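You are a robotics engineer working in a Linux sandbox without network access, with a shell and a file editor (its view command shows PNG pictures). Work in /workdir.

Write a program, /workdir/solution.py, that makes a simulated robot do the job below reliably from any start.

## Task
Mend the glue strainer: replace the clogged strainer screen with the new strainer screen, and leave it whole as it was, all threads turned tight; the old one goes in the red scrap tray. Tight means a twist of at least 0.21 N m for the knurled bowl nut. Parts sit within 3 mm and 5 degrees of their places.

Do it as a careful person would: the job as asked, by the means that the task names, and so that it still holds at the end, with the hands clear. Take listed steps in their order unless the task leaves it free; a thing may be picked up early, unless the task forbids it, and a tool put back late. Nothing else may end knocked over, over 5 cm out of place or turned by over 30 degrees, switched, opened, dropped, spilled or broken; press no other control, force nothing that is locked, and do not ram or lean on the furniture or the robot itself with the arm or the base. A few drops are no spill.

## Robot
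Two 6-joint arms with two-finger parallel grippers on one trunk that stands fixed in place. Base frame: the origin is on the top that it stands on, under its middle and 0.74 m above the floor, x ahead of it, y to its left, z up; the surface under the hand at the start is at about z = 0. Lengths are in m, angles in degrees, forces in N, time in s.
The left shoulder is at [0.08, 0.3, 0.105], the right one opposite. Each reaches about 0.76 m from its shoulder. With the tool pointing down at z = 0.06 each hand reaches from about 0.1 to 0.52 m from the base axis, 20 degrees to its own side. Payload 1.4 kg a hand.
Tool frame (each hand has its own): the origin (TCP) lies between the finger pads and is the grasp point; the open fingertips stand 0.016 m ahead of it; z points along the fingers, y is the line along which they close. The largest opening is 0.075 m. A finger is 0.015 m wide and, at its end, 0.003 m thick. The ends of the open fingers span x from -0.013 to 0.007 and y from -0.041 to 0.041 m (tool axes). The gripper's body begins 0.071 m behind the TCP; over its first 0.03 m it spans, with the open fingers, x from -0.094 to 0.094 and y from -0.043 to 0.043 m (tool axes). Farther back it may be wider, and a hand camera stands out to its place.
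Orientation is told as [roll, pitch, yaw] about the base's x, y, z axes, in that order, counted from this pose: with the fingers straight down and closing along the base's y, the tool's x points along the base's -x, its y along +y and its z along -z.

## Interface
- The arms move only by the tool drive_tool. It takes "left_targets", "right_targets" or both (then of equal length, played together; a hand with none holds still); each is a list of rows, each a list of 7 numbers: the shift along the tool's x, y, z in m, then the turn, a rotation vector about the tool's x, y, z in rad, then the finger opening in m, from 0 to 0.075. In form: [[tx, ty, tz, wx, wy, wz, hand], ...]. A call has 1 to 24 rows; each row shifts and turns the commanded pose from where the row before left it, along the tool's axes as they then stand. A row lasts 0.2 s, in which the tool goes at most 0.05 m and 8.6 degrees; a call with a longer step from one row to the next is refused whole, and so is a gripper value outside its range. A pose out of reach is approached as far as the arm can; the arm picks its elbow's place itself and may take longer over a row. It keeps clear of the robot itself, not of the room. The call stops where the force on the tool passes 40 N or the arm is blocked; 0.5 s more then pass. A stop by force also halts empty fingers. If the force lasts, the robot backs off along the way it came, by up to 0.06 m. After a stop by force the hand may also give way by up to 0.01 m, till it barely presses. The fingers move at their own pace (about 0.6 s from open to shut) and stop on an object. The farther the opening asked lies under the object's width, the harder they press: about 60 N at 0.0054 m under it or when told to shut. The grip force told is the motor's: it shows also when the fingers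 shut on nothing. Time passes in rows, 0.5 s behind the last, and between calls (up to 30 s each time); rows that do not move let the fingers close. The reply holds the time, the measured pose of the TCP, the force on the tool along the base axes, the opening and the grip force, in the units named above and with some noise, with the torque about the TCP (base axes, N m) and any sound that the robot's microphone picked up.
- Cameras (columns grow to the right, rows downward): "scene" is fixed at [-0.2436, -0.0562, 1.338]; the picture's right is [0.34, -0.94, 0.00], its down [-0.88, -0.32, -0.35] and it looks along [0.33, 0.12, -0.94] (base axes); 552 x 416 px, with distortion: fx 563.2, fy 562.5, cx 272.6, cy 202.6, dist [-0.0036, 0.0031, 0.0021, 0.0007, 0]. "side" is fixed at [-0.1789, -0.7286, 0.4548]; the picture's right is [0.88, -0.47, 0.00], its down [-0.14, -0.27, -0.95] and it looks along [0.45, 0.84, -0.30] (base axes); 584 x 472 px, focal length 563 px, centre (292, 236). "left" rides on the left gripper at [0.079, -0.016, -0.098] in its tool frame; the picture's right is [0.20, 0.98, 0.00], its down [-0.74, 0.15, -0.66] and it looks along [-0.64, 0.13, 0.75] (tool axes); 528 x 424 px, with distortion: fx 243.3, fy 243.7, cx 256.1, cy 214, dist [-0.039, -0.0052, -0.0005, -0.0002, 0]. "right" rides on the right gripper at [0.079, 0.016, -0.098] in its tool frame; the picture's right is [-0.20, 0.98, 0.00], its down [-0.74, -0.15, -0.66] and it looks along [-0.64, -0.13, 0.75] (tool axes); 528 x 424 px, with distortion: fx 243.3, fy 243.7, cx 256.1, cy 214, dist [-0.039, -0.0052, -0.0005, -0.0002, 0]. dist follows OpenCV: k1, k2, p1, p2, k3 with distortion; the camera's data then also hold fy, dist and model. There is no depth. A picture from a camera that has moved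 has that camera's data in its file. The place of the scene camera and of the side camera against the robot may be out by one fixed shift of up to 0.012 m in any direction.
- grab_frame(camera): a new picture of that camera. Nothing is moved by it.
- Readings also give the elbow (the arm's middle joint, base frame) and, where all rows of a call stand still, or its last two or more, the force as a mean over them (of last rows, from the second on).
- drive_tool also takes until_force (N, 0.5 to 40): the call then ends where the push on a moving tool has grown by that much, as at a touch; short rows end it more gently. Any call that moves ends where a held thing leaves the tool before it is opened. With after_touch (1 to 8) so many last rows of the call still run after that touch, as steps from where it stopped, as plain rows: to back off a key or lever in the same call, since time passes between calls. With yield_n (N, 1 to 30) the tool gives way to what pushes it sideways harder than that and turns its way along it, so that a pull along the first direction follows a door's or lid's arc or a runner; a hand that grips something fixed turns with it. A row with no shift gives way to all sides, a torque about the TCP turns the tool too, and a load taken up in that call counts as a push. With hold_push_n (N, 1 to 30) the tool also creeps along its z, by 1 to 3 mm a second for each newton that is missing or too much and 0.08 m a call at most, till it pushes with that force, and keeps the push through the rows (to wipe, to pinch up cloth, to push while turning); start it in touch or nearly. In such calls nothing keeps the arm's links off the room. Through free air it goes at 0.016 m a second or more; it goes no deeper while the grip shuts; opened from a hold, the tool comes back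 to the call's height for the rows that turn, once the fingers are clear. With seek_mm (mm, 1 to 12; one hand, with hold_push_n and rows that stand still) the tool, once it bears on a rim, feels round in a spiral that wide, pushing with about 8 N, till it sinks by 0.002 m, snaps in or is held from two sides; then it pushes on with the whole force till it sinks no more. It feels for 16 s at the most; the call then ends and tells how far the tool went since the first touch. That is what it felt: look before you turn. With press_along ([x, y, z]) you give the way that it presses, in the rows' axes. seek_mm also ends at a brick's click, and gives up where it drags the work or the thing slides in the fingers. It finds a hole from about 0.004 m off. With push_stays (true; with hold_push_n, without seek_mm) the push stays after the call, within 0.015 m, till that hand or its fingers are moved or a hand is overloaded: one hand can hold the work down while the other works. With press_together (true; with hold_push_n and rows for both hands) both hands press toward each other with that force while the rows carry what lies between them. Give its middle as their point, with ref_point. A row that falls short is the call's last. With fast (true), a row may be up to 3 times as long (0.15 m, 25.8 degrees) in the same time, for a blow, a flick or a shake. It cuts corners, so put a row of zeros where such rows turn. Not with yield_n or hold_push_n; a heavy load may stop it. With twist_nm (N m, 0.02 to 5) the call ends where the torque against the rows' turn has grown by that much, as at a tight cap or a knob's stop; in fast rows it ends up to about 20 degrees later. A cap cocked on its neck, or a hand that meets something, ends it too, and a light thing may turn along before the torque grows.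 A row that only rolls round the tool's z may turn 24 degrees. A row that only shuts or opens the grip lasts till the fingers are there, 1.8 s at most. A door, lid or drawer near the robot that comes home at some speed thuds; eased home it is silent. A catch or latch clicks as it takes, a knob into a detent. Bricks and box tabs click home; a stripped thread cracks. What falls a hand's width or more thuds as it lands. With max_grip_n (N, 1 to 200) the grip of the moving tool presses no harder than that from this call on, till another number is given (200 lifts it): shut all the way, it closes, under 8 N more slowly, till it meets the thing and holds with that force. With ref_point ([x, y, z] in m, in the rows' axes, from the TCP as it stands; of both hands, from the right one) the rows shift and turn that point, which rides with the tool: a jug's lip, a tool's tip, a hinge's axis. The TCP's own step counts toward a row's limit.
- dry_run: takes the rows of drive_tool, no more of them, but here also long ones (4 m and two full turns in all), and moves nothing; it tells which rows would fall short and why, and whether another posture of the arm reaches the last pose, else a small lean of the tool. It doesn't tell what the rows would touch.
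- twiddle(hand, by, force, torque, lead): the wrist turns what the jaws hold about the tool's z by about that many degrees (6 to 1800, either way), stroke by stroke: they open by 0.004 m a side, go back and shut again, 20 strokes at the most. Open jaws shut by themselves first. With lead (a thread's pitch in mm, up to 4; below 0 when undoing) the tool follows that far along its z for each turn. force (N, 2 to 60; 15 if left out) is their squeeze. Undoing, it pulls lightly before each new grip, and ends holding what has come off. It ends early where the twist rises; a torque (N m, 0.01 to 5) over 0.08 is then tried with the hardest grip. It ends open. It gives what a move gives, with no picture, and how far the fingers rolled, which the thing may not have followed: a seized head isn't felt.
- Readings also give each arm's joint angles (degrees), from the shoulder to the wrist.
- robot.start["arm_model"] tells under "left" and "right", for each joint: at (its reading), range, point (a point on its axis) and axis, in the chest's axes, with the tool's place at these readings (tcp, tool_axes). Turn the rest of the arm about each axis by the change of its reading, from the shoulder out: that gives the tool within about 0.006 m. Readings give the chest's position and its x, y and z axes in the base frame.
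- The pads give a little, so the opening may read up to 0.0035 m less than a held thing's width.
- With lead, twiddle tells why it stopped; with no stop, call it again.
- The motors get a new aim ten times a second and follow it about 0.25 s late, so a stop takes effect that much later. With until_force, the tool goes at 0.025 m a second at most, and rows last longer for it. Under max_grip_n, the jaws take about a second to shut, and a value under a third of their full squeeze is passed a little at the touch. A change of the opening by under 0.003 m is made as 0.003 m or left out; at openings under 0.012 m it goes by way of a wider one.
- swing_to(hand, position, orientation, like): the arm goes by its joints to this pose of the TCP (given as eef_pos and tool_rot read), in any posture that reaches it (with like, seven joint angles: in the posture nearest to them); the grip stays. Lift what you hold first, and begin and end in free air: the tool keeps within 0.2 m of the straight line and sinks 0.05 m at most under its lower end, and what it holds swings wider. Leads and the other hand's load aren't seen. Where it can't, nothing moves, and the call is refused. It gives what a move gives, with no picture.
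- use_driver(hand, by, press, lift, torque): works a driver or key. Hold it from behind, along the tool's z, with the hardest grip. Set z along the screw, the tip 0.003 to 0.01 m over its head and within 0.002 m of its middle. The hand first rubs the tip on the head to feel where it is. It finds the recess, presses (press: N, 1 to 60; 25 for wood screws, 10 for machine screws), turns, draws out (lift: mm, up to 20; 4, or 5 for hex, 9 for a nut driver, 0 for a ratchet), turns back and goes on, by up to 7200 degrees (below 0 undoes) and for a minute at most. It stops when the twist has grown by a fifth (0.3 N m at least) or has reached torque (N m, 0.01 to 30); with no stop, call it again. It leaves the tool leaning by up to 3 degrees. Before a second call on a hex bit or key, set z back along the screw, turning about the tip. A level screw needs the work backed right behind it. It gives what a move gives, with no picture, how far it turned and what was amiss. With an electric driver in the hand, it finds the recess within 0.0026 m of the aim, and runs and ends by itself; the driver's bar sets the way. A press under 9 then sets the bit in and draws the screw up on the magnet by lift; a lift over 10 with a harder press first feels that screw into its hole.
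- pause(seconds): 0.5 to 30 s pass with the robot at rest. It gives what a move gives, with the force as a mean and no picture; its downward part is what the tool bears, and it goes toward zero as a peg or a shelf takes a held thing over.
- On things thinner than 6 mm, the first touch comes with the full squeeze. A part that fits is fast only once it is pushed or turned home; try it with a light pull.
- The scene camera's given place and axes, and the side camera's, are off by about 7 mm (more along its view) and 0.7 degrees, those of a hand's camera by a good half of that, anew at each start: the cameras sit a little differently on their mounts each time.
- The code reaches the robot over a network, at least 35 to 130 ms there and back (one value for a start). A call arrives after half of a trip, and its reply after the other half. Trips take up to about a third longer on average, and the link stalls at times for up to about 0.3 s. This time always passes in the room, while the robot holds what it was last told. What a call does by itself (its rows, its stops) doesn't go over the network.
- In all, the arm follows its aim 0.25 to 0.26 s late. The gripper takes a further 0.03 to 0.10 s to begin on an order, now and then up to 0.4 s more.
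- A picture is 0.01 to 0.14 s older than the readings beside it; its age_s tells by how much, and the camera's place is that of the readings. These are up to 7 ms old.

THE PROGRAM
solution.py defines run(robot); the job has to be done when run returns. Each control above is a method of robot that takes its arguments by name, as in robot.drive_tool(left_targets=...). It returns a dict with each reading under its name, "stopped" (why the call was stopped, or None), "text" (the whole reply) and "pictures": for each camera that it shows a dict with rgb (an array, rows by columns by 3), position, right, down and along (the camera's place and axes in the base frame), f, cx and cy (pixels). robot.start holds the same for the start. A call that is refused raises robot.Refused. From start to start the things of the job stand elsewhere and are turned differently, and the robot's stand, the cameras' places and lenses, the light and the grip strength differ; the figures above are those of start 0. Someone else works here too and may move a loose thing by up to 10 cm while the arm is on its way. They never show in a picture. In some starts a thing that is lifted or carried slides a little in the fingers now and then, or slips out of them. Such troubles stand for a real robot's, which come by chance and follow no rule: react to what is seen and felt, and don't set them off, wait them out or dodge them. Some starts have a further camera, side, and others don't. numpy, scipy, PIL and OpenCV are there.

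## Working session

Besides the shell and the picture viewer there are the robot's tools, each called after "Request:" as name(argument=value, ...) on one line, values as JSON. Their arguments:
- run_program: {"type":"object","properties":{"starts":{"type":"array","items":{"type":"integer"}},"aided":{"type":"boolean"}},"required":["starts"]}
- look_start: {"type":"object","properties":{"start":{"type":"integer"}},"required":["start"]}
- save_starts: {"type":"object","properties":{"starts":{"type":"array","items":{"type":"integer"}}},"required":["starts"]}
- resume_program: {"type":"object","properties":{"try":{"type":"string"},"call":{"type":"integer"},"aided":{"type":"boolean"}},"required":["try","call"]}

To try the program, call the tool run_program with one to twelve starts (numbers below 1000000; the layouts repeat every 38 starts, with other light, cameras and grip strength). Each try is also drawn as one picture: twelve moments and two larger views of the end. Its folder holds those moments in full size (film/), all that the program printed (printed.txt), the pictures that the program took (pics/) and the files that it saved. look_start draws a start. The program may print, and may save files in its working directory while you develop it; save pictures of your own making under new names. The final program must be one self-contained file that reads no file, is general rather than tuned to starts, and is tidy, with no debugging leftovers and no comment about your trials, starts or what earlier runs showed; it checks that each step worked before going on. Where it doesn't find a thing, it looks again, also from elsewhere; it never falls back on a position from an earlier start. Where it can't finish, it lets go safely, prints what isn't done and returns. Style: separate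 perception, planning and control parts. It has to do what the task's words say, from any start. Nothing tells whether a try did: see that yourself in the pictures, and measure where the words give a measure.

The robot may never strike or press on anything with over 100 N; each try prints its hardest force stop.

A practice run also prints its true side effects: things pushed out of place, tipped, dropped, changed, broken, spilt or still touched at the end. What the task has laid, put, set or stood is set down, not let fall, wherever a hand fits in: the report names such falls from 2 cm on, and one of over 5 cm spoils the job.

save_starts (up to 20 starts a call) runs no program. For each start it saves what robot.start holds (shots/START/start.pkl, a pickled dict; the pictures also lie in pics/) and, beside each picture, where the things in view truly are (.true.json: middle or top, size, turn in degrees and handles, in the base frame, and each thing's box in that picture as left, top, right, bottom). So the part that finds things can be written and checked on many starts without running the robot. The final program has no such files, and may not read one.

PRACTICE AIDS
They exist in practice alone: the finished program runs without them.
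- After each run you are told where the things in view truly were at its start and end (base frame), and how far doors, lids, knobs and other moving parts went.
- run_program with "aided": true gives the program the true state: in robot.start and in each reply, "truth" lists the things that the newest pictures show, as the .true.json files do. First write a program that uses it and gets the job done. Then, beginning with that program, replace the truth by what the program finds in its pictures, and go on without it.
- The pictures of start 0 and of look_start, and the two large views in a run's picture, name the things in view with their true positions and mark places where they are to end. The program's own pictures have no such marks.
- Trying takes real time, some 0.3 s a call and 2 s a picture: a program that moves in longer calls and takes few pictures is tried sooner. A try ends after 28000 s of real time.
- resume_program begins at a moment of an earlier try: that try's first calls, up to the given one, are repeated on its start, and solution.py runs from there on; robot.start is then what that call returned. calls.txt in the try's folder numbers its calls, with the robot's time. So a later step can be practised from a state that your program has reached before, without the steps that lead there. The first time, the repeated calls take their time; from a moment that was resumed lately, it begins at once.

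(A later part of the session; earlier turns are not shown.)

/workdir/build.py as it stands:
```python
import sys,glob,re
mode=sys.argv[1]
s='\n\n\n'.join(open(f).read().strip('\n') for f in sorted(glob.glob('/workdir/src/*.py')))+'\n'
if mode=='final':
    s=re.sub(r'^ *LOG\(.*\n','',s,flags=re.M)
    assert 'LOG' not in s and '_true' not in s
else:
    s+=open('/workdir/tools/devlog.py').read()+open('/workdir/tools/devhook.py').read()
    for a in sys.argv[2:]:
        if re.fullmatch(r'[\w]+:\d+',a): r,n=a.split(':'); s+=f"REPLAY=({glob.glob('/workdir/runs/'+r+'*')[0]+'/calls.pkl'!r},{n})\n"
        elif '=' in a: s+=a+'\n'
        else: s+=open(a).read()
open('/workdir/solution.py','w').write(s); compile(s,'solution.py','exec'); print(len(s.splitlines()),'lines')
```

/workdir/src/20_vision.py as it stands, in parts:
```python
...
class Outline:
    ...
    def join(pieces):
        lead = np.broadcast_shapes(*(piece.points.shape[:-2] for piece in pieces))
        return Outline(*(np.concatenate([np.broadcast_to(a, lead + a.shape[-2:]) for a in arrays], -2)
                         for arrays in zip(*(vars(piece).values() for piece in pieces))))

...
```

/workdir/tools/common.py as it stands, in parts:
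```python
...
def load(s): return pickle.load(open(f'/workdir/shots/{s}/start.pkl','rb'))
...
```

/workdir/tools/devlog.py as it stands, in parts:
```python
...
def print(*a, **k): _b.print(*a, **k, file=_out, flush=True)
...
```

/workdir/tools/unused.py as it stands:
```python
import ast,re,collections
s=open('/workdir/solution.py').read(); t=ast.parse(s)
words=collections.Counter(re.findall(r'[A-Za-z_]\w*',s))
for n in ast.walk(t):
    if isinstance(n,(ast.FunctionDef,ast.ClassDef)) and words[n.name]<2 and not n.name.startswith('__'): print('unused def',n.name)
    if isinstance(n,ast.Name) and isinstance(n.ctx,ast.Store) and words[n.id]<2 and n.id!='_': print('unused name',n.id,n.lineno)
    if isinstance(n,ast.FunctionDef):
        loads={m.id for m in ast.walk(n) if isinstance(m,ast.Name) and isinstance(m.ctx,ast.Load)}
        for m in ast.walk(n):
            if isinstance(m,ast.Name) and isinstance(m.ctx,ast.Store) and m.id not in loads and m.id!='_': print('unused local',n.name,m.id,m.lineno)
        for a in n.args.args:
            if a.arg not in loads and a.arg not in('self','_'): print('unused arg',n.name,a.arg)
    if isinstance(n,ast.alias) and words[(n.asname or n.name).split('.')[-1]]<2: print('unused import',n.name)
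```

Request:
run_program(starts=[182,9,19,33])

```text
start 182: the program ran to its end; ended at 64 s after 35 calls; force stops 0; side effects: none; picture: runs/051_start182/film.png
truly, at the start (base frame, m): new strainer screen middle [0.168, 0.033, 0.031], turned 148.0 degrees; blue screen retainer middle [0.17, 0.15, 0.11], turned -90.0 degrees; clear strainer bowl middle [0.17, 0.15, 0.083], turned -90.0 degrees; red sealing collar middle [0.17, 0.15, 0.128], turned -90.0 degrees; knurled bowl nut middle [0.17, 0.15, 0.142], turned -90.0 degrees; clogged strainer screen middle [0.17, 0.15, 0.073], turned -90.0 degrees; red scrap tray inside top [0.2, -0.16, 0.004], turned -90.0 degrees; leaflet middle [0.453, 0.099, 0.133], turned -77.0 degrees; red scrap tray middle [0.2, -0.16, 0.015], turned -90.0 degrees
truly, at the end (base frame, m): new strainer screen middle [0.168, 0.033, 0.031], turned 148.0 degrees; blue screen retainer middle [0.17, 0.15, 0.11], turned -90.0 degrees; clear strainer bowl middle [0.17, 0.15, 0.083], turned -90.0 degrees; red sealing collar middle [0.17, 0.15, 0.128], turned -90.0 degrees; knurled bowl nut middle [0.17, 0.15, 0.142], turned -90.0 degrees; clogged strainer screen middle [0.17, 0.15, 0.073], turned -90.0 degrees; red scrap tray inside top [0.2, -0.16, 0.004], turned -90.0 degrees; red scrap tray middle [0.2, -0.16, 0.015], turned -90.0 degrees
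t 59 {'leaflet': [363.0, 82.0], 'strainer': [168.0, 147.0], 'scrap tray': [190.0, -108.0], 'new screen': [169.0, 33.0]}
Stopped: enough. Not done: the clogged screen is not in the scrap tray; the new screen is  | troubles 1

start 9: the program ran to its end; ended at 62 s after 35 calls; force stops 0; side effects: none; picture: runs/051_start9/film.png
truly, at the start (base frame, m): new strainer screen middle [0.071, 0.127, 0.031], turned -94.0 degrees; blue screen retainer middle [0.17, 0.15, 0.11], turned -90.0 degrees; clear strainer bowl middle [0.17, 0.15, 0.083], turned -90.0 degrees; red sealing collar middle [0.17, 0.15, 0.128], turned -90.0 degrees; knurled bowl nut middle [0.17, 0.15, 0.142], turned -90.0 degrees; clogged strainer screen middle [0.17, 0.15, 0.073], turned -90.0 degrees; red scrap tray inside top [0.162, -0.049, 0.004], turned -163.0 degrees; leaflet middle [0.365, 0.278, 0.133], turned -91.0 degrees; red scrap tray middle [0.162, -0.049, 0.015], turned -163.0 degrees
truly, at the end (base frame, m): new strainer screen middle [0.071, 0.127, 0.031], turned -94.0 degrees; blue screen retainer middle [0.17, 0.15, 0.11], turned -90.0 degrees; clear strainer bowl middle [0.17, 0.15, 0.083], turned -90.0 degrees; red sealing collar middle [0.17, 0.15, 0.128], turned -90.0 degrees; knurled bowl nut middle [0.17, 0.15, 0.142], turned -90.0 degrees; clogged strainer screen middle [0.17, 0.15, 0.073], turned -90.0 degrees; red scrap tray inside top [0.162, -0.049, 0.004], turned -163.0 degrees; leaflet middle [0.365, 0.278, 0.133], turned -91.0 degrees
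t 57 {'leaflet': [258.0, 273.0], 'strainer': [165.0, 144.0], 'scrap tray': [156.0, -56.0], 'new screen': [69.0, 123.0]}
Stopped: enough. Not done: the clogged screen is not in the scrap tray; the new screen is  | troubles 1

start 19: the program ran to its end; ended at 68 s after 35 calls; force stops 0; side effects: none; picture: runs/051_start19/film.png
truly, at the start (base frame, m): new strainer screen middle [0.106, 0.062, 0.031], turned 49.0 degrees; blue screen retainer middle [0.17, 0.15, 0.11], turned -90.0 degrees; clear strainer bowl middle [0.17, 0.15, 0.083], turned -90.0 degrees; red sealing collar middle [0.17, 0.15, 0.128], turned -90.0 degrees; knurled bowl nut middle [0.17, 0.15, 0.142], turned -90.0 degrees; clogged strainer screen middle [0.17, 0.15, 0.073], turned -90.0 degrees; red scrap tray inside top [0.2, -0.16, 0.004], turned -90.0 degrees; leaflet middle [0.431, 0.2, 0.133], turned -102.0 degrees; red scrap tray middle [0.2, -0.16, 0.015], turned -90.0 degrees
truly, at the end (base frame, m): new strainer screen middle [0.106, 0.062, 0.031], turned 49.0 degrees; blue screen retainer middle [0.17, 0.15, 0.11], turned -90.0 degrees; clear strainer bowl middle [0.17, 0.15, 0.083], turned -90.0 degrees; red sealing collar middle [0.17, 0.15, 0.128], turned -90.0 degrees; knurled bowl nut middle [0.17, 0.15, 0.142], turned -90.0 degrees; clogged strainer screen middle [0.17, 0.15, 0.073], turned -90.0 degrees; red scrap tray inside top [0.2, -0.16, 0.004], turned -90.0 degrees; red scrap tray middle [0.2, -0.16, 0.015], turned -90.0 degrees; leaflet middle [0.431, 0.2, 0.133], turned -102.0 degrees
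t 63 {'leaflet': [341.0, 224.0], 'strainer': [170.0, 150.0], 'scrap tray': [198.0, -162.0], 'new screen': [106.0, 62.0]}
Stopped: enough. Not done: the clogged screen is not in the scrap tray; the new screen is  | troubles 1

start 33: the program ran to its end; ended at 64 s after 37 calls; force stops 0; side effects: none; picture: runs/051_start33/film.png
truly, at the start (base frame, m): new strainer screen middle [0.18, 0.018, 0.031], turned -72.0 degrees; blue screen retainer middle [0.17, 0.15, 0.11], turned -90.0 degrees; clear strainer bowl middle [0.17, 0.15, 0.083], turned -90.0 degrees; red sealing collar middle [0.17, 0.15, 0.128], turned -90.0 degrees; knurled bowl nut middle [0.17, 0.15, 0.142], turned -90.0 degrees; clogged strainer screen middle [0.17, 0.15, 0.073], turned -90.0 degrees; red scrap tray inside top [0.2, -0.16, 0.004], turned -90.0 degrees; leaflet middle [0.42, 0.179, 0.133], turned -96.0 degrees; red scrap tray middle [0.2, -0.16, 0.015], turned -90.0 degrees
truly, at the end (base frame, m): new strainer screen middle [0.18, 0.018, 0.031], turned -72.0 degrees; blue screen retainer middle [0.17, 0.15, 0.11], turned -90.0 degrees; clear strainer bowl middle [0.17, 0.15, 0.083], turned -90.0 degrees; red sealing collar middle [0.17, 0.15, 0.128], turned -90.0 degrees; knurled bowl nut middle [0.17, 0.15, 0.142], turned -90.0 degrees; clogged strainer screen middle [0.17, 0.15, 0.073], turned -90.0 degrees; red scrap tray inside top [0.2, -0.16, 0.004], turned -90.0 degrees; red scrap tray middle [0.2, -0.16, 0.015], turned -90.0 degrees; leaflet middle [0.42, 0.179, 0.133], turned -96.0 degrees
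t 59 {'leaflet': [327.0, 191.0], 'strainer': [170.0, 150.0], 'scrap tray': [198.0, -161.0], 'new screen': [180.0, 18.0]}
Stopped: enough. Not done: the clogged screen is not in the scrap tray; the new screen is  | troubles 1
```

```bash
cd /workdir; cut -c1-170 runs/051_start182/out.txt | head -24; python /tmp/m3.py 051_start182 4 5 2>&1 | tail -1; cat /tmp/m3.py
```

```text
  0   0.0   1 sight leaflet tilt 0 yaw 13 n 75348 at [362.8  85.1  -0.1] col 1.21 sight 0.59 match 0.38 merit 1.50
  0   0.0   1 travel left 3 [-60.  -14.4 104.4  70.   90.   -0. ] 0.03
  1   3.9   1 travel right 3 [-60.  -14.4 104.4  70.   90.    0. ] 0.03
  4   7.7   2 sight leaflet tilt 0 yaw 13 n 75348 at [362.8  85.1  -0.1] col 1.21 sight 0.59 match 0.38 merit 1.50
  4   7.7   2 sight leaflet tilt 0 yaw 13 n 101179 at [362.7  81.6  -0. ] col 0.98 sight 1.00 match 0.59 merit 1.57
  4   7.7   2 travel right 2 [-60.  -14.4 104.4  70.   90.    0. ] 0.03
  7   9.9   3 viewpoints n 12
  7   9.9   3 travel right 2 [ 54.8  -2.6  83.1  85.2  81.  -31.4] 0.03
 10  16.8   3 look tool [211.  -83.  224.9] lag [ 1.9  0.1 -0.1 -0.3] F [ 0.2 -0.4 -0.7] M [-0.01, 0.02, -0.02] op 0.075
 10  16.8   3 sight strainer tilt 0 yaw 5 n 28266 at [165.7 183.8  -2.6] col 0.51 sight 0.75 match 0.40 merit 0.86
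 10  16.8   3 travel right 2 [-60.  -14.4 104.4  70.   90.    0. ] 0.03
 12  23.8   4 viewpoints n 2
 12  23.8   4 travel left 3 [ 75.8 -10.5 101.8  84.9 103.   73.4] 0.03
 14  29.5   4 look tool [109.6  82.2 171.3] lag [-1.2 -1.7 -2.1  0.2] F [ 0.8 -3.   3.1] M [0.01, 0.08, 0.03] op 0.075
 14  29.5   4 sight strainer tilt 0 yaw 0 n 1521 at [166.9 169.4  -3.3] col 0.59 sight 0.85 match 0.29 merit 0.86
 14  29.5   4 sight strainer tilt 0 yaw 0 n 11907 at [164.4 152.5   4.2] col 1.17 sight 0.77 match 0.62 merit 1.72
 14  29.5   6 sight scrap tray tilt 0 yaw 0 n 56628 at [ 220. -200.    0.] col 0.50 sight 0.56 match 0.00 merit 0.50
 14  29.5   7 sight scrap tray tilt 0 yaw 170 n 40716 at [163.9 287.5  -0. ] col 0.05 sight 1.00 match 0.06 merit 0.11
 14  29.5   7 sight scrap tray tilt 0 yaw 89 n 50814 at [194.3 -99.4   0.1] col 0.60 sight 1.00 match 0.19 merit 0.79
 14  29.5   8 sight scrap tray tilt 0 yaw -0 n 49644 at [ 190.4 -108.1    0.1] col 0.63 sight 0.60 match 0.48 merit 1.01
 14  29.5   9 sight new screen tilt 0 yaw 0 n 19756 at [169.3  33.    0.1] col 0.68 sight 1.00 match 0.94 merit 1.62
 14  29.5  10 sight new screen tilt 0 yaw 0 n 21992 at [301.7 693.3  -0. ] col 0.51 sight 0.66 match 0.73 merit 1.10
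 14  29.5  10 viewpoints n 8
 14  29.5  10 travel left 2 [ 86.4 -10.1  93.8  84.4 114.1  62.6] 0.03
import sys,glob,cv2,numpy as np,json
d=sys.argv[1]; ims=[]
for n in sys.argv[2:]:
    f=glob.glob(f'/workdir/runs/{d}/pics/{int(n):03d}_*.png')[0]
    im=cv2.resize(cv2.imread(f),(330,265)); cv2.putText(im,n,(5,20),0,0.7,(0,255,255),2); ims.append(im)
while len(ims)%4: ims.append(0*ims[0])
cv2.imwrite('/workdir/view/m.png',np.vstack([np.hstack(ims[i:i+4]) for i in range(0,len(ims),4)]))
```

```bash
cd /workdir; python build.py final; python tools/unused.py; awk 'length>120' solution.py; cp solution.py old/final_d.py; cp -r src old/src_052
```

```text
2587 lines
```

Request:
run_program(starts=[182,185,1095,1029])

```text
start 182: the program ran to its end; ended at 783 s after 434 calls; force stops 0; side effects: none; picture: runs/052_start182/film.png
truly, at the start (base frame, m): new strainer screen middle [0.168, 0.033, 0.031], turned 148.0 degrees; blue screen retainer middle [0.17, 0.15, 0.11], turned -90.0 degrees; clear strainer bowl middle [0.17, 0.15, 0.083], turned -90.0 degrees; red sealing collar middle [0.17, 0.15, 0.128], turned -90.0 degrees; knurled bowl nut middle [0.17, 0.15, 0.142], turned -90.0 degrees; clogged strainer screen middle [0.17, 0.15, 0.073], turned -90.0 degrees; red scrap tray inside top [0.2, -0.16, 0.004], turned -90.0 degrees; leaflet middle [0.453, 0.099, 0.133], turned -77.0 degrees; red scrap tray middle [0.2, -0.16, 0.015], turned -90.0 degrees
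truly, at the end (base frame, m): new strainer screen middle [0.17, 0.149, 0.073], turned -167.0 degrees; blue screen retainer middle [0.17, 0.15, 0.11], turned -90.0 degrees; clear strainer bowl middle [0.17, 0.15, 0.083], turned -133.0 degrees; red sealing collar middle [0.17, 0.151, 0.129], turned -90.0 degrees; knurled bowl nut middle [0.17, 0.15, 0.142], turned 2.0 degrees; clogged strainer screen middle [0.197, -0.159, 0.035], turned -100.0 degrees; red scrap tray inside top [0.2, -0.16, 0.004], turned -90.0 degrees; red scrap tray middle [0.2, -0.16, 0.015], turned -90.0 degrees
Done: the strainer has its new screen and is tight; the old screen is in the tray.

start 185: the program ran to its end; ended at 763 s after 417 calls; force stops 0; side effects: none; picture: runs/052_start185/film.png
truly, at the start (base frame, m): new strainer screen middle [0.18, 0.018, 0.031], turned -72.0 degrees; blue screen retainer middle [0.17, 0.15, 0.11], turned -90.0 degrees; clear strainer bowl middle [0.17, 0.15, 0.083], turned -90.0 degrees; red sealing collar middle [0.17, 0.15, 0.128], turned -90.0 degrees; knurled bowl nut middle [0.17, 0.15, 0.142], turned -90.0 degrees; clogged strainer screen middle [0.17, 0.15, 0.073], turned -90.0 degrees; red scrap tray inside top [0.2, -0.16, 0.004], turned -90.0 degrees; leaflet middle [0.42, 0.179, 0.133], turned -96.0 degrees; red scrap tray middle [0.2, -0.16, 0.015], turned -90.0 degrees
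truly, at the end (base frame, m): new strainer screen middle [0.17, 0.15, 0.073], turned -26.0 degrees; blue screen retainer middle [0.17, 0.15, 0.11], turned -78.0 degrees; clear strainer bowl middle [0.169, 0.149, 0.083], turned -85.0 degrees; red sealing collar middle [0.17, 0.151, 0.129], turned -89.0 degrees; knurled bowl nut middle [0.17, 0.15, 0.142], turned 41.0 degrees; clogged strainer screen middle [0.2, -0.169, 0.035], turned -119.0 degrees; red scrap tray inside top [0.2, -0.16, 0.004], turned -90.0 degrees; red scrap tray middle [0.2, -0.16, 0.015], turned -90.0 degrees; leaflet middle [0.42, 0.179, 0.133], turned -96.0 degrees
Setback: the new screen has been moved.
Done: the strainer has its new screen and is tight; the old screen is in the tray.

start 1095: the program ran to its end; ended at 769 s after 410 calls; force stops 0; side effects: none; picture: runs/052_start1095/film.png
truly, at the start (base frame, m): new strainer screen middle [0.031, -0.112, 0.031], turned 20.0 degrees; blue screen retainer middle [0.17, 0.15, 0.11], turned -90.0 degrees; clear strainer bowl middle [0.17, 0.15, 0.083], turned -90.0 degrees; red sealing collar middle [0.17, 0.15, 0.128], turned -90.0 degrees; knurled bowl nut middle [0.17, 0.15, 0.142], turned -90.0 degrees; clogged strainer screen middle [0.17, 0.15, 0.073], turned -90.0 degrees; red scrap tray inside top [0.171, -0.075, 0.004], turned -86.0 degrees; leaflet middle [0.368, 0.17, 0.133], turned -95.0 degrees; red scrap tray middle [0.171, -0.075, 0.015], turned -86.0 degrees
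truly, at the end (base frame, m): new strainer screen middle [0.17, 0.15, 0.073], turned 123.0 degrees; blue screen retainer middle [0.17, 0.151, 0.11], turned -99.0 degrees; clear strainer bowl middle [0.171, 0.15, 0.083], turned -141.0 degrees; red sealing collar middle [0.17, 0.15, 0.129], turned -88.0 degrees; knurled bowl nut middle [0.17, 0.15, 0.142], turned -22.0 degrees; clogged strainer screen middle [0.169, -0.075, 0.035], turned -66.0 degrees; red scrap tray inside top [0.171, -0.075, 0.004], turned -86.0 degrees; leaflet middle [0.368, 0.17, 0.133], turned -95.0 degrees
Done: the strainer has its new screen and is tight; the old screen is in the tray.

start 1029: the program ran to its end; ended at 722 s after 395 calls; force stops 0; side effects: none; picture: runs/052_start1029/film.png
truly, at the start (base frame, m): new strainer screen middle [-0.002, -0.11, 0.031], turned -89.0 degrees; blue screen retainer middle [0.12, 0.1, 0.11], turned -90.0 degrees; clear strainer bowl middle [0.12, 0.1, 0.083], turned -90.0 degrees; red sealing collar middle [0.12, 0.1, 0.128], turned -90.0 degrees; knurled bowl nut middle [0.12, 0.1, 0.142], turned -90.0 degrees; clogged strainer screen middle [0.12, 0.1, 0.073], turned -90.0 degrees; red scrap tray inside top [0.126, -0.075, 0.004], turned -94.0 degrees; leaflet middle [0.469, 0.133, 0.133], turned -67.0 degrees; red scrap tray middle [0.126, -0.075, 0.015], turned -94.0 degrees; ink cartridge middle [0.72, -0.05, 0.098], turned -90.0 degrees; ink cartridge middle [0.72, 0.0, 0.098], turned -90.0 degrees
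truly, at the end (base frame, m): new strainer screen middle [0.121, 0.1, 0.073], turned -4.0 degrees; blue screen retainer middle [0.12, 0.101, 0.11], turned -89.0 degrees; clear strainer bowl middle [0.12, 0.099, 0.083], turned -89.0 degrees; red sealing collar middle [0.119, 0.1, 0.129], turned -90.0 degrees; knurled bowl nut middle [0.12, 0.1, 0.142], turned -70.0 degrees; clogged strainer screen middle [0.129, -0.077, 0.035], turned -106.0 degrees; red scrap tray inside top [0.126, -0.075, 0.004], turned -94.0 degrees
Done: the strainer has its new screen and is tight; the old screen is in the tray.
```

```bash
cd /workdir; cmp solution.py old/final_d.py && echo same; diff -rq src old/src_052 && echo src-same; ls -d runs/05*
```

```text
same
src-same
runs/051_start182
runs/051_start19
runs/051_start33
runs/051_start9
runs/052_start1029
runs/052_start1095
runs/052_start182
runs/052_start185
```

Request:
run_program(starts=[189,190,191,192,193,194,195,196,197,199,200,201])

```text
start 189: the program ran to its end; ended at 726 s after 395 calls; force stops 0; side effects: none; picture: runs/053_start189/film.png
truly, at the start (base frame, m): new strainer screen middle [0.033, -0.109, 0.031], turned 6.0 degrees; blue screen retainer middle [0.17, 0.15, 0.11], turned -90.0 degrees; clear strainer bowl middle [0.17, 0.15, 0.083], turned -90.0 degrees; red sealing collar middle [0.17, 0.15, 0.128], turned -90.0 degrees; knurled bowl nut middle [0.17, 0.15, 0.142], turned -90.0 degrees; clogged strainer screen middle [0.17, 0.15, 0.073], turned -90.0 degrees; red scrap tray inside top [0.2, -0.16, 0.004], turned -90.0 degrees; leaflet middle [0.4, 0.067, 0.133], turned -97.0 degrees; red scrap tray middle [0.2, -0.16, 0.015], turned -90.0 degrees
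truly, at the end (base frame, m): new strainer screen middle [0.17, 0.15, 0.073], turned 128.0 degrees; blue screen retainer middle [0.17, 0.15, 0.11], turned -90.0 degrees; clear strainer bowl middle [0.17, 0.15, 0.083], turned -128.0 degrees; red sealing collar middle [0.17, 0.15, 0.129], turned -87.0 degrees; knurled bowl nut middle [0.17, 0.15, 0.142], turned -17.0 degrees; clogged strainer screen middle [0.2, -0.161, 0.035], turned -109.0 degrees; red scrap tray inside top [0.2, -0.16, 0.004], turned -90.0 degrees; red scrap tray middle [0.2, -0.16, 0.015], turned -90.0 degrees
Setback: the new screen has been moved.
Done: the strainer has its new screen and is tight; the old screen is in the tray.

start 190: the program ran to its end; ended at 812 s after 442 calls; force stops 0; side effects: none; picture: runs/053_start190/film.png
truly, at the start (base frame, m): new strainer screen middle [0.151, 0.245, 0.031], turned -19.0 degrees; blue screen retainer middle [0.17, 0.15, 0.11], turned -90.0 degrees; clear strainer bowl middle [0.17, 0.15, 0.083], turned -90.0 degrees; red sealing collar middle [0.17, 0.15, 0.128], turned -90.0 degrees; knurled bowl nut middle [0.17, 0.15, 0.142], turned -90.0 degrees; clogged strainer screen middle [0.17, 0.15, 0.073], turned -90.0 degrees; red scrap tray inside top [0.2, -0.16, 0.004], turned -90.0 degrees; leaflet middle [0.486, 0.083, 0.133], turned -95.0 degrees; red scrap tray middle [0.2, -0.16, 0.015], turned -90.0 degrees; ink cartridge middle [0.77, 0.05, 0.098], turned -90.0 degrees
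truly, at the end (base frame, m): new strainer screen middle [0.17, 0.15, 0.073], turned -84.0 degrees; blue screen retainer middle [0.17, 0.15, 0.11], turned -90.0 degrees; clear strainer bowl middle [0.17, 0.149, 0.083], turned -80.0 degrees; red sealing collar middle [0.17, 0.15, 0.129], turned -70.0 degrees; knurled bowl nut middle [0.17, 0.15, 0.142], turned 47.0 degrees; clogged strainer screen middle [0.198, -0.161, 0.035], turned -109.0 degrees; red scrap tray inside top [0.2, -0.16, 0.004], turned -90.0 degrees; red scrap tray middle [0.2, -0.16, 0.015], turned -90.0 degrees
Setback: there is no room to take the new screen.
Setback: there is no room to take the new screen.
Done: the strainer has its new screen and is tight; the old screen is in the tray.

start 191: the program ran to its end; ended at 808 s after 415 calls; force stops 0; side effects: none; picture: runs/053_start191/film.png
truly, at the start (base frame, m): new strainer screen middle [0.226, 0.272, 0.031], turned -30.0 degrees; blue screen retainer middle [0.17, 0.15, 0.11], turned -90.0 degrees; clear strainer bowl middle [0.17, 0.15, 0.083], turned -90.0 degrees; red sealing collar middle [0.17, 0.15, 0.128], turned -90.0 degrees; knurled bowl nut middle [0.17, 0.15, 0.142], turned -90.0 degrees; clogged strainer screen middle [0.17, 0.15, 0.073], turned -90.0 degrees; red scrap tray inside top [0.2, -0.16, 0.004], turned -90.0 degrees; leaflet middle [0.437, 0.137, 0.133], turned -84.0 degrees; red scrap tray middle [0.2, -0.16, 0.015], turned -90.0 degrees
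truly, at the end (base frame, m): new strainer screen middle [0.169, 0.15, 0.073], turned -131.0 degrees; blue screen retainer middle [0.17, 0.151, 0.11], turned -93.0 degrees; clear strainer bowl middle [0.17, 0.15, 0.083], turned -139.0 degrees; red sealing collar middle [0.17, 0.15, 0.129], turned -89.0 degrees; knurled bowl nut middle [0.17, 0.15, 0.142], turned -10.0 degrees; clogged strainer screen middle [0.199, -0.161, 0.035], turned -109.0 degrees; red scrap tray inside top [0.2, -0.16, 0.004], turned -90.0 degrees; red scrap tray middle [0.2, -0.16, 0.015], turned -90.0 degrees
Setback: the new screen is not where it was.
Done: the strainer has its new screen and is tight; the old screen is in the tray.

start 192: the program ran to its end; ended at 825 s after 428 calls; force stops 0; side effects: none; picture: runs/053_start192/film.png
truly, at the start (base frame, m): new strainer screen middle [0.007, 0.088, 0.031], turned -155.0 degrees; blue screen retainer middle [0.17, 0.15, 0.11], turned -90.0 degrees; clear strainer bowl middle [0.17, 0.15, 0.083], turned -90.0 degrees; red sealing collar middle [0.17, 0.15, 0.128], turned -90.0 degrees; knurled bowl nut middle [0.17, 0.15, 0.142], turned -90.0 degrees; clogged strainer screen middle [0.17, 0.15, 0.073], turned -90.0 degrees; leaflet middle [0.454, 0.24, 0.133], turned -86.0 degrees; red scrap tray middle [0.2, -0.16, 0.015], turned -90.0 degrees
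truly, at the end (base frame, m): new strainer screen middle [0.17, 0.15, 0.073], turned -84.0 degrees; blue screen retainer middle [0.17, 0.15, 0.11], turned -100.0 degrees; clear strainer bowl middle [0.171, 0.15, 0.083], turned -114.0 degrees; red sealing collar middle [0.17, 0.15, 0.129], turned -92.0 degrees; knurled bowl nut middle [0.17, 0.15, 0.142], turned 56.0 degrees; clogged strainer screen middle [0.211, -0.17, 0.035], turned -138.0 degrees; red scrap tray inside top [0.2, -0.16, 0.004], turned -90.0 degrees; leaflet middle [0.454, 0.24, 0.133], turned -86.0 degrees; red scrap tray middle [0.2, -0.16, 0.015], turned -90.0 degrees
Done: the strainer has its new screen and is tight; the old screen is in the tray.

start 193: the program ran to its end; ended at 713 s after 373 calls; force stops 0; side effects: none; picture: runs/053_start193/film.png
truly, at the start (base frame, m): new strainer screen middle [-0.002, -0.11, 0.031], turned -89.0 degrees; blue screen retainer middle [0.12, 0.1, 0.11], turned -90.0 degrees; clear strainer bowl middle [0.12, 0.1, 0.083], turned -90.0 degrees; red sealing collar middle [0.12, 0.1, 0.128], turned -90.0 degrees; knurled bowl nut middle [0.12, 0.1, 0.142], turned -90.0 degrees; clogged strainer screen middle [0.12, 0.1, 0.073], turned -90.0 degrees; leaflet middle [0.469, 0.133, 0.133], turned -67.0 degrees; red scrap tray middle [0.126, -0.075, 0.015], turned -94.0 degrees; ink cartridge middle [0.72, -0.05, 0.098], turned -90.0 degrees; ink cartridge middle [0.72, 0.0, 0.098], turned -90.0 degrees
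truly, at the end (base frame, m): new strainer screen middle [0.12, 0.101, 0.073], turned 15.0 degrees; blue screen retainer middle [0.12, 0.1, 0.11], turned -90.0 degrees; clear strainer bowl middle [0.12, 0.1, 0.083], turned -89.0 degrees; red sealing collar middle [0.12, 0.1, 0.129], turned -89.0 degrees; knurled bowl nut middle [0.12, 0.1, 0.142], turned -69.0 degrees; clogged strainer screen middle [0.126, -0.077, 0.035], turned -107.0 degrees; red scrap tray inside top [0.126, -0.075, 0.004], turned -94.0 degrees
Done: the strainer has its new screen and is tight; the old screen is in the tray.

start 194: the program ran to its end; ended at 730 s after 368 calls; force stops 0; side effects: none; picture: runs/053_start194/film.png
truly, at the start (base frame, m): new strainer screen middle [0.111, -0.007, 0.031], turned -109.0 degrees; blue screen retainer middle [0.17, 0.15, 0.11], turned -90.0 degrees; clear strainer bowl middle [0.17, 0.15, 0.083], turned -90.0 degrees; red sealing collar middle [0.17, 0.15, 0.128], turned -90.0 degrees; knurled bowl nut middle [0.17, 0.15, 0.142], turned -90.0 degrees; clogged strainer screen middle [0.17, 0.15, 0.073], turned -90.0 degrees; red scrap tray inside top [0.2, -0.16, 0.004], turned -90.0 degrees; leaflet middle [0.448, 0.229, 0.133], turned -92.0 degrees; red scrap tray middle [0.2, -0.16, 0.015], turned -90.0 degrees
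truly, at the end (base frame, m): new strainer screen middle [0.17, 0.15, 0.073], turned -37.0 degrees; blue screen retainer middle [0.17, 0.15, 0.11], turned -88.0 degrees; clear strainer bowl middle [0.17, 0.149, 0.083], turned -125.0 degrees; red sealing collar middle [0.17, 0.149, 0.129], turned -96.0 degrees; knurled bowl nut middle [0.17, 0.15, 0.142], turned -49.0 degrees; clogged strainer screen middle [0.199, -0.163, 0.035], turned -107.0 degrees; red scrap tray inside top [0.2, -0.16, 0.004], turned -90.0 degrees; red scrap tray middle [0.2, -0.16, 0.015], turned -90.0 degrees; leaflet middle [0.448, 0.229, 0.133], turned -92.0 degrees
Done: the strainer has its new screen and is tight; the old screen is in the tray.

start 195: the program ran to its end; ended at 700 s after 372 calls; force stops 0; side effects: none; picture: runs/053_start195/film.png
truly, at the start (base frame, m): new strainer screen middle [0.086, 0.079, 0.031], turned 58.0 degrees; blue screen retainer middle [0.17, 0.1, 0.11], turned -90.0 degrees; clear strainer bowl middle [0.17, 0.1, 0.083], turned -90.0 degrees; red sealing collar middle [0.17, 0.1, 0.128], turned -90.0 degrees; knurled bowl nut middle [0.17, 0.1, 0.142], turned -90.0 degrees; clogged strainer screen middle [0.17, 0.1, 0.073], turned -90.0 degrees; red scrap tray inside top [0.167, -0.095, 0.004], turned 148.0 degrees; leaflet middle [0.442, 0.181, 0.133], turned -69.0 degrees; red scrap tray middle [0.167, -0.095, 0.015], turned 148.0 degrees; ink cartridge middle [0.77, -0.05, 0.098], turned -90.0 degrees
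truly, at the end (base frame, m): new strainer screen middle [0.17, 0.099, 0.073], turned 50.0 degrees; blue screen retainer middle [0.171, 0.1, 0.11], turned -91.0 degrees; clear strainer bowl middle [0.169, 0.1, 0.083], turned -130.0 degrees; red sealing collar middle [0.17, 0.1, 0.129], turned -110.0 degrees; knurled bowl nut middle [0.17, 0.1, 0.142], turned 29.0 degrees; clogged strainer screen middle [0.167, -0.096, 0.035], turned -134.0 degrees; red scrap tray inside top [0.167, -0.095, 0.004], turned 148.0 degrees; leaflet middle [0.442, 0.181, 0.133], turned -69.0 degrees
Done: the strainer has its new screen and is tight; the old screen is in the tray.

start 196: the program ran to its end; ended at 720 s after 369 calls; force stops 0; side effects: none; picture: runs/053_start196/film.png
truly, at the start (base frame, m): new strainer screen middle [0.145, -0.178, 0.031], turned -113.0 degrees; blue screen retainer middle [0.17, -0.05, 0.11], turned -90.0 degrees; clear strainer bowl middle [0.17, -0.05, 0.083], turned -90.0 degrees; red sealing collar middle [0.17, -0.05, 0.128], turned -90.0 degrees; knurled bowl nut middle [0.17, -0.05, 0.142], turned -90.0 degrees; clogged strainer screen middle [0.17, -0.05, 0.073], turned -90.0 degrees; red scrap tray inside top [0.2, -0.36, 0.004], turned -90.0 degrees; red scrap tray middle [0.2, -0.36, 0.015], turned -90.0 degrees; leaflet middle [0.38, 0.024, 0.133], turned -69.0 degrees; ink cartridge middle [0.77, -0.2, 0.098], turned -90.0 degrees; ink cartridge middle [0.77, -0.15, 0.098], turned -90.0 degrees
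truly, at the end (base frame, m): new strainer screen middle [0.17, -0.05, 0.073], turned -62.0 degrees; blue screen retainer middle [0.17, -0.049, 0.11], turned -95.0 degrees; clear strainer bowl middle [0.17, -0.05, 0.083], turned -86.0 degrees; red sealing collar middle [0.17, -0.051, 0.129], turned -99.0 degrees; knurled bowl nut middle [0.17, -0.05, 0.142], turned 8.0 degrees; clogged strainer screen middle [0.198, -0.361, 0.035], turned 143.0 degrees; red scrap tray inside top [0.2, -0.36, 0.004], turned -90.0 degrees; red scrap tray middle [0.2, -0.36, 0.015], turned -90.0 degrees
Done: the strainer has its new screen and is tight; the old screen is in the tray.

start 197: the program ran to its end; ended at 733 s after 391 calls; force stops 0; side effects: none; picture: runs/053_start197/film.png
truly, at the start (base frame, m): new strainer screen middle [0.234, 0.027, 0.031], turned -125.0 degrees; blue screen retainer middle [0.17, 0.15, 0.11], turned -90.0 degrees; clear strainer bowl middle [0.17, 0.15, 0.083], turned -90.0 degrees; red sealing collar middle [0.17, 0.15, 0.128], turned -90.0 degrees; knurled bowl nut middle [0.17, 0.15, 0.142], turned -90.0 degrees; clogged strainer screen middle [0.17, 0.15, 0.073], turned -90.0 degrees; red scrap tray inside top [0.2, -0.16, 0.004], turned -90.0 degrees; leaflet middle [0.434, 0.258, 0.133], turned -82.0 degrees; red scrap tray middle [0.2, -0.16, 0.015], turned -90.0 degrees
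truly, at the end (base frame, m): new strainer screen middle [0.17, 0.15, 0.073], turned -112.0 degrees; blue screen retainer middle [0.17, 0.151, 0.11], turned -92.0 degrees; clear strainer bowl middle [0.17, 0.15, 0.083], turned -129.0 degrees; red sealing collar middle [0.169, 0.15, 0.128], turned -89.0 degrees; knurled bowl nut middle [0.17, 0.15, 0.142], turned 44.0 degrees; clogged strainer screen middle [0.203, -0.164, 0.035], turned -110.0 degrees; red scrap tray inside top [0.2, -0.16, 0.004], turned -90.0 degrees; leaflet middle [0.434, 0.258, 0.133], turned -82.0 degrees; red scrap tray middle [0.2, -0.16, 0.015], turned -90.0 degrees
Done: the strainer has its new screen and is tight; the old screen is in the tray.

start 199: the program ran to its end; ended at 740 s after 395 calls; force stops 0; side effects: none; picture: runs/053_start199/film.png
truly, at the start (base frame, m): new strainer screen middle [0.071, 0.127, 0.031], turned -94.0 degrees; blue screen retainer middle [0.17, 0.15, 0.11], turned -90.0 degrees; clear strainer bowl middle [0.17, 0.15, 0.083], turned -90.0 degrees; red sealing collar middle [0.17, 0.15, 0.128], turned -90.0 degrees; knurled bowl nut middle [0.17, 0.15, 0.142], turned -90.0 degrees; clogged strainer screen middle [0.17, 0.15, 0.073], turned -90.0 degrees; red scrap tray inside top [0.162, -0.049, 0.004], turned -163.0 degrees; leaflet middle [0.365, 0.278, 0.133], turned -91.0 degrees; red scrap tray middle [0.162, -0.049, 0.015], turned -163.0 degrees
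truly, at the end (base frame, m): new strainer screen middle [0.17, 0.15, 0.073], turned -75.0 degrees; blue screen retainer middle [0.17, 0.15, 0.11], turned -89.0 degrees; clear strainer bowl middle [0.17, 0.15, 0.083], turned -83.0 degrees; red sealing collar middle [0.17, 0.151, 0.129], turned -89.0 degrees; knurled bowl nut middle [0.17, 0.15, 0.142], turned -9.0 degrees; clogged strainer screen middle [0.163, -0.055, 0.035], turned -139.0 degrees; red scrap tray inside top [0.162, -0.049, 0.004], turned -163.0 degrees; leaflet middle [0.365, 0.278, 0.133], turned -91.0 degrees
Done: the strainer has its new screen and is tight; the old screen is in the tray.

start 200: the program ran to its end; ended at 725 s after 375 calls; force stops 0; side effects: none; picture: runs/053_start200/film.png
truly, at the start (base frame, m): new strainer screen middle [0.261, 0.133, 0.031], turned 5.0 degrees; blue screen retainer middle [0.17, 0.15, 0.11], turned -90.0 degrees; clear strainer bowl middle [0.17, 0.15, 0.083], turned -90.0 degrees; red sealing collar middle [0.17, 0.15, 0.128], turned -90.0 degrees; knurled bowl nut middle [0.17, 0.15, 0.142], turned -90.0 degrees; clogged strainer screen middle [0.17, 0.15, 0.073], turned -90.0 degrees; red scrap tray inside top [0.175, -0.033, 0.004], turned 73.0 degrees; leaflet middle [0.499, 0.162, 0.133], turned -89.0 degrees; red scrap tray middle [0.175, -0.033, 0.015], turned 73.0 degrees; ink cartridge middle [0.77, 0.05, 0.098], turned -90.0 degrees
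truly, at the end (base frame, m): new strainer screen middle [0.17, 0.15, 0.073], turned -40.0 degrees; blue screen retainer middle [0.17, 0.15, 0.11], turned -89.0 degrees; clear strainer bowl middle [0.17, 0.149, 0.083], turned -128.0 degrees; red sealing collar middle [0.17, 0.151, 0.129], turned -89.0 degrees; knurled bowl nut middle [0.17, 0.15, 0.142], turned -14.0 degrees; clogged strainer screen middle [0.178, -0.036, 0.035], turned -116.0 degrees; red scrap tray inside top [0.175, -0.033, 0.004], turned 73.0 degrees
Done: the strainer has its new screen and is tight; the old screen is in the tray.

start 201: the program ran to its end; ended at 1693 s after 634 calls; force stops 0; side effects: strainer nut on the floor; picture: runs/053_start201/film.png
truly, at the start (base frame, m): new strainer screen middle [0.203, 0.054, 0.031], turned 163.0 degrees; blue screen retainer middle [0.17, 0.15, 0.11], turned -90.0 degrees; clear strainer bowl middle [0.17, 0.15, 0.083], turned -90.0 degrees; red sealing collar middle [0.17, 0.15, 0.128], turned -90.0 degrees; knurled bowl nut middle [0.17, 0.15, 0.142], turned -90.0 degrees; clogged strainer screen middle [0.17, 0.15, 0.073], turned -90.0 degrees; red scrap tray inside top [0.2, -0.16, 0.004], turned -90.0 degrees; leaflet middle [0.41, 0.151, 0.133], turned -105.0 degrees; red scrap tray middle [0.2, -0.16, 0.015], turned -90.0 degrees
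truly, at the end (base frame, m): new strainer screen middle [0.17, 0.15, 0.073], turned 177.0 degrees; blue screen retainer middle [0.17, 0.15, 0.11], turned -94.0 degrees; clear strainer bowl middle [0.17, 0.15, 0.083], turned -130.0 degrees; red sealing collar middle [0.17, 0.15, 0.129], turned -93.0 degrees; clogged strainer screen middle [0.199, -0.163, 0.035], turned -95.0 degrees; red scrap tray inside top [0.2, -0.16, 0.004], turned -90.0 degrees; red scrap tray middle [0.2, -0.16, 0.015], turned -90.0 degrees; leaflet middle [0.414, 0.151, 0.133], turned -104.0 degrees
Setback: the left arm was held up: stopped in row 10 (left hand): the held thing left the tool; the commanded pose is now the measured one.
Setback: the left arm was held up: stopped in row 8 (left hand): the held thing left the tool; the commanded pose is now the measured one.
Setback: the nut is nowhere to be seen.
Setback: the nut is nowhere to be seen.
Setback: the nut is nowhere to be seen.
Stopped: the nut is nowhere to be seen. Not done: the nut is not in its place; the nut has not been tightened
```

```bash
cd /workdir; cat /tmp/pc.py; grep -n "left the tool" runs/053_start201/calls.txt | cut -c1-260; head -3 runs/053_start201/calls.txt | cut -c1-260; ls runs/053_start201
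```

```text
import glob,os,sys
d=sys.argv[1]; lo=int(sys.argv[2])
pics=[os.path.basename(p) for p in sorted(glob.glob(f'/workdir/runs/{d}/pics/*.png'))]
pics=[p for p in pics if not p.startswith('000')]
g=[c for c in (l.split() for l in open(f'/workdir/runs/{d}/calls.txt')) if c[3]=='grab_frame']
print(' '.join(f'{p[:5]}@{c[0]}' for p,c in zip(pics,g) if int(c[0])>=lo))
1 5.3 s drive_tool
2 8.9 s drive_tool
3 9.0 s grab_frame
calls.txt
film
film.png
pics
printed.txt
solution.py
```

View /workdir/runs/053_start201/film.png

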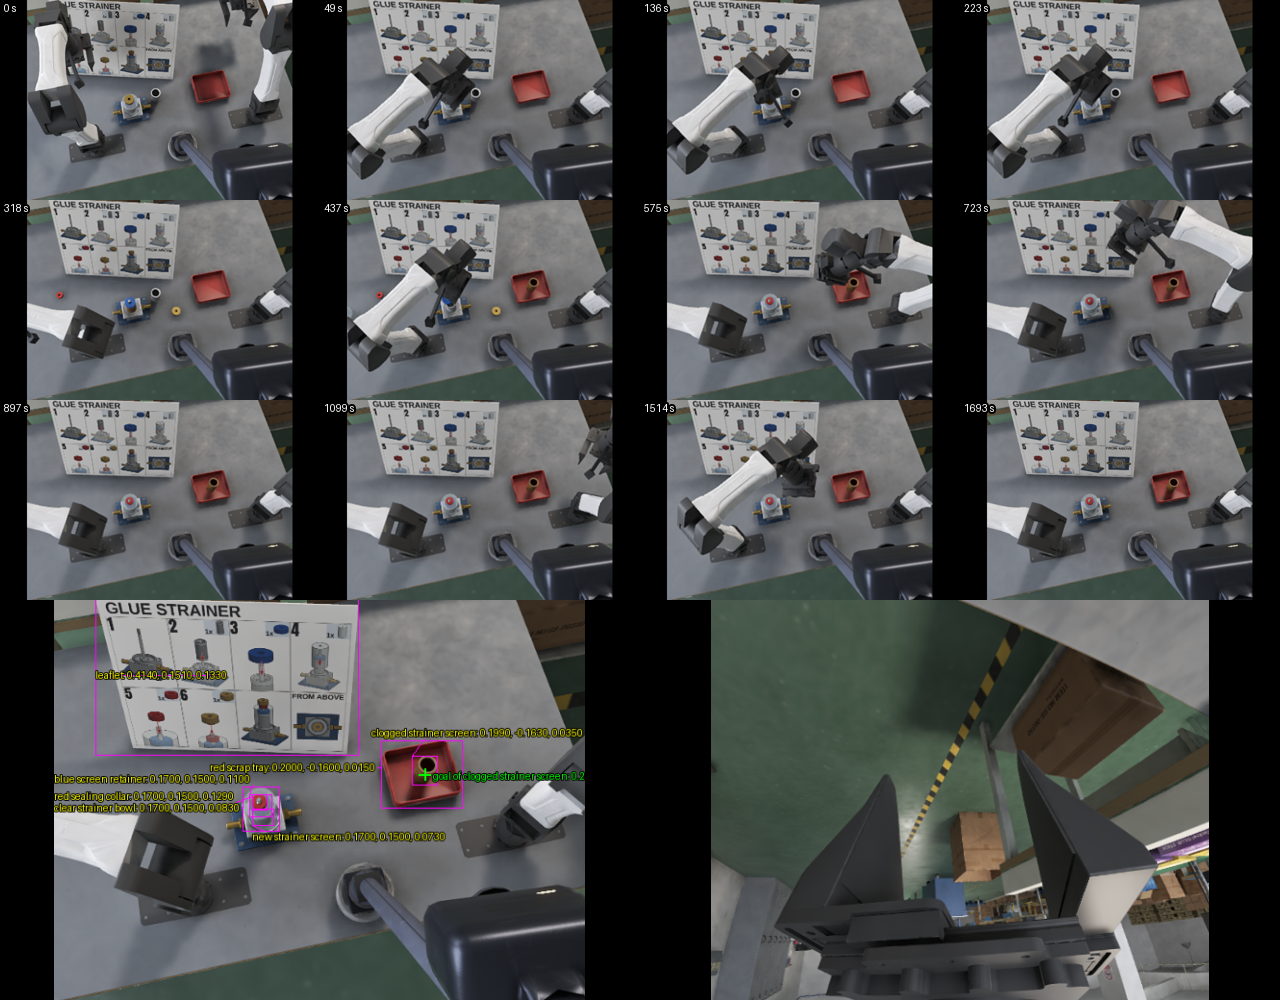

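```bash
cd /workdir; awk '$2>470 && $2<575' runs/053_start201/calls.txt | tr '\n' ';' | sed 's/ s drive_tool/d/g; s/ s grab_frame/G/g'; echo; python /tmp/pc.py 053_start201 255 | cut -c1-600
```

```text
269 470.1G;270 471.6d;271 474.3d;272 474.4G;273 475.9d;274 476.0G;275 477.5d;276 478.4d;277 480.0d;278 481.6d;279 481.8G;280 483.2d;281 486.0d;282 486.1G;283 489.5d;284 492.9d;285 492.9G;286 495.1d;287 495.1G;288 496.9d;289 497.8d;290 499.2d;291 501.6d;292 501.6G;293 505.6d;294 505.6G;295 507.0d;296 507.9d;297 508.9d;298 509.0G;299 510.2d;300 511.1d;301 512.9d;302 514.5d;303 514.6G;304 515.7d;305 517.3d;306 517.5G;307 519.9d;308 522.5d;309 522.5G;310 524.6d;311 524.6G;312 526.8d;313 527.8d;314 528.8d;315 531.1d;316 531.2G;317 534.2d;318 535.4d;319 537.2d;320 537.3G;321 540.3d;322 540.4G;323 545.3d;324 545.5G;325 556.4G;326 565.4d;327 570.9d;328 571.6d;329 572.4d;330 572.5G;331 573.7d;332 573.7G;333 574.7d;334 574.8G;
292_s@257 295_l@260 297_l@262 302_l@267 304_l@269 308_l@272 310_l@274 315_l@279 318_s@282 321_l@285 323_l@287 328_l@292 330_l@294 334_l@298 340_l@303 343_s@306 346_l@309 348_l@311 353_l@316 357_l@320 359_l@322 362_s@324 363_s@325 368_r@330 370_r@332 373_r@334 375_r@336 376_r@337 378_r@339 380_r@341 382_r@343 384_r@345 386_r@347 388_r@349 392_l@352 394_l@354 396_l@356 398_l@358 401_l@360 405_r@364 409_l@368 412_l@370 414_l@372 416_l@374 422_r@379 426_l@383 428_l@385 430_l@387 434_r@390 436_r@392 438_r@394 440_r@396 444_l@399 446_l@401 448_l@403 450_l@405 452_l@407 456_r@410 459_r@413 462_r@416 
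```

```bash
cd /workdir; python /tmp/m3.py 053_start201 343 346 348 353 357 359 362 363; ls runs/053_start201/pics | grep png | awk -F_ '$1>340 && $1<365' | tr '\n' ' '; python - <<'E'
import json,glob
for f in sorted(glob.glob('/workdir/runs/053_start201/pics/3[45]*_left.json'))[1:]:
    p=json.load(open(f)); print(f[-13:],[round(x,3) for x in p['position']],[round(x,2) for x in p['along']])
E
```

```text
343_scene.png 346_left.png 348_left.png 353_left.png 357_left.png 359_left.png 362_scene.png 363_side.png 346_left.json [0.107, 0.101, 0.186] [0.32, -0.71, -0.62]
348_left.json [0.107, 0.096, 0.127] [0.32, -0.72, -0.61]
353_left.json [0.106, 0.099, 0.184] [0.33, -0.7, -0.63]
357_left.json [0.029, 0.212, 0.255] [0.8, -0.39, -0.47]
359_left.json [0.108, 0.322, 0.239] [0.7, -0.55, -0.46]
```

View /workdir/view/m.png

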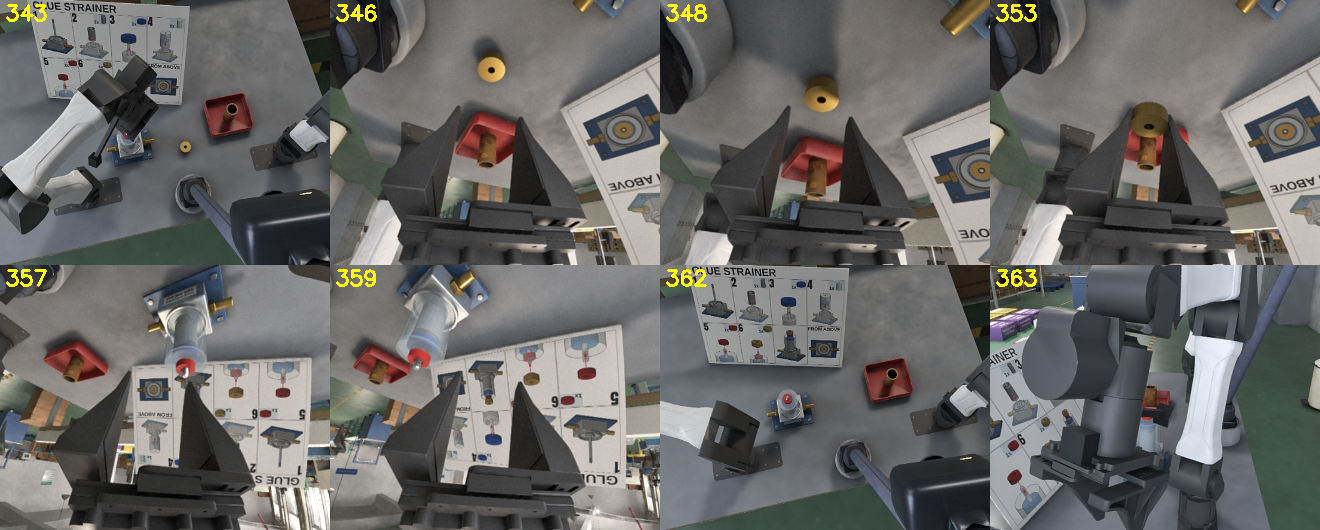

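```bash
cd /workdir; python - <<'E'
import cv2,glob,numpy as np
fs=sorted(glob.glob('/workdir/runs/053_start201/pics/*_scene.png'))
ref=cv2.imread([f for f in fs if '362_' in f][0],0).astype(np.float32)
out=[]
for f in fs:
    im=cv2.imread(f,0).astype(np.float32); r=[]
    for (x0,y0,x1,y1) in ((70,5,170,50),(240,100,300,150),(75,100,150,150)):
        t=ref[y0:y1,x0:x1]; w=im[max(y0-5,0):y1+5,x0-5:x1+5]
        m=cv2.matchTemplate(cv2.resize(w,None,fx=4,fy=4),cv2.resize(t,None,fx=4,fy=4),cv2.TM_CCOEFF_NORMED); _,v,_,p=cv2.minMaxLoc(m)
        r.append('%.1f,%.1f'%(p[0]/4-5,p[1]/4-5) if v>0.85 else '-')
    out.append(f[-13:-10]+' '+' '.join(r))
print(' | '.join(out))
E
python /tmp/pc.py 053_start201 1 | tr ' ' '\n' | grep _s | tr '\n' ' '; ls runs/053_start201/film
```

```text
000 - -0.8,3.8 - | 004 0.8,1.0 -0.8,3.8 -0.5,0.2 | 031 0.8,1.0 -0.8,3.8 -0.8,0.0 | 151 0.8,1.0 - -0.5,0.2 | 169 0.8,1.0 -0.8,3.8 -0.5,0.2 | 185 0.8,1.0 -0.8,3.8 - | 203 0.8,1.0 -0.8,3.8 -0.5,0.2 | 222 0.8,1.0 -0.8,3.8 -0.5,0.2 | 240 0.8,1.0 -0.8,3.5 -0.5,0.2 | 267 0.8,1.0 - -0.8,0.0 | 292 0.8,1.0 - - | 318 0.8,1.0 -0.5,3.8 -0.5,0.0 | 343 0.8,1.0 - - | 362 0.0,0.0 0.0,0.0 0.0,0.0 | 513 0.0,0.0 0.0,0.0 0.0,0.0 | 602 0.0,0.0 0.0,0.0 0.0,0.0
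004_s@3 005_s@4 031_s@26 151_s@123 169_s@140 185_s@155 203_s@172 222_s@190 240_s@207 267_s@233 292_s@257 318_s@282 343_s@306 362_s@324 363_s@325 513_s@464 514_s@465 602_s@549 603_s@550 00_0s.png
01_49s.png
02_136s.png
03_223s.png
04_318s.png
05_437s.png
06_575s.png
07_723s.png
08_897s.png
09_1099s.png
10_1514s.png
11_1693s.png
```

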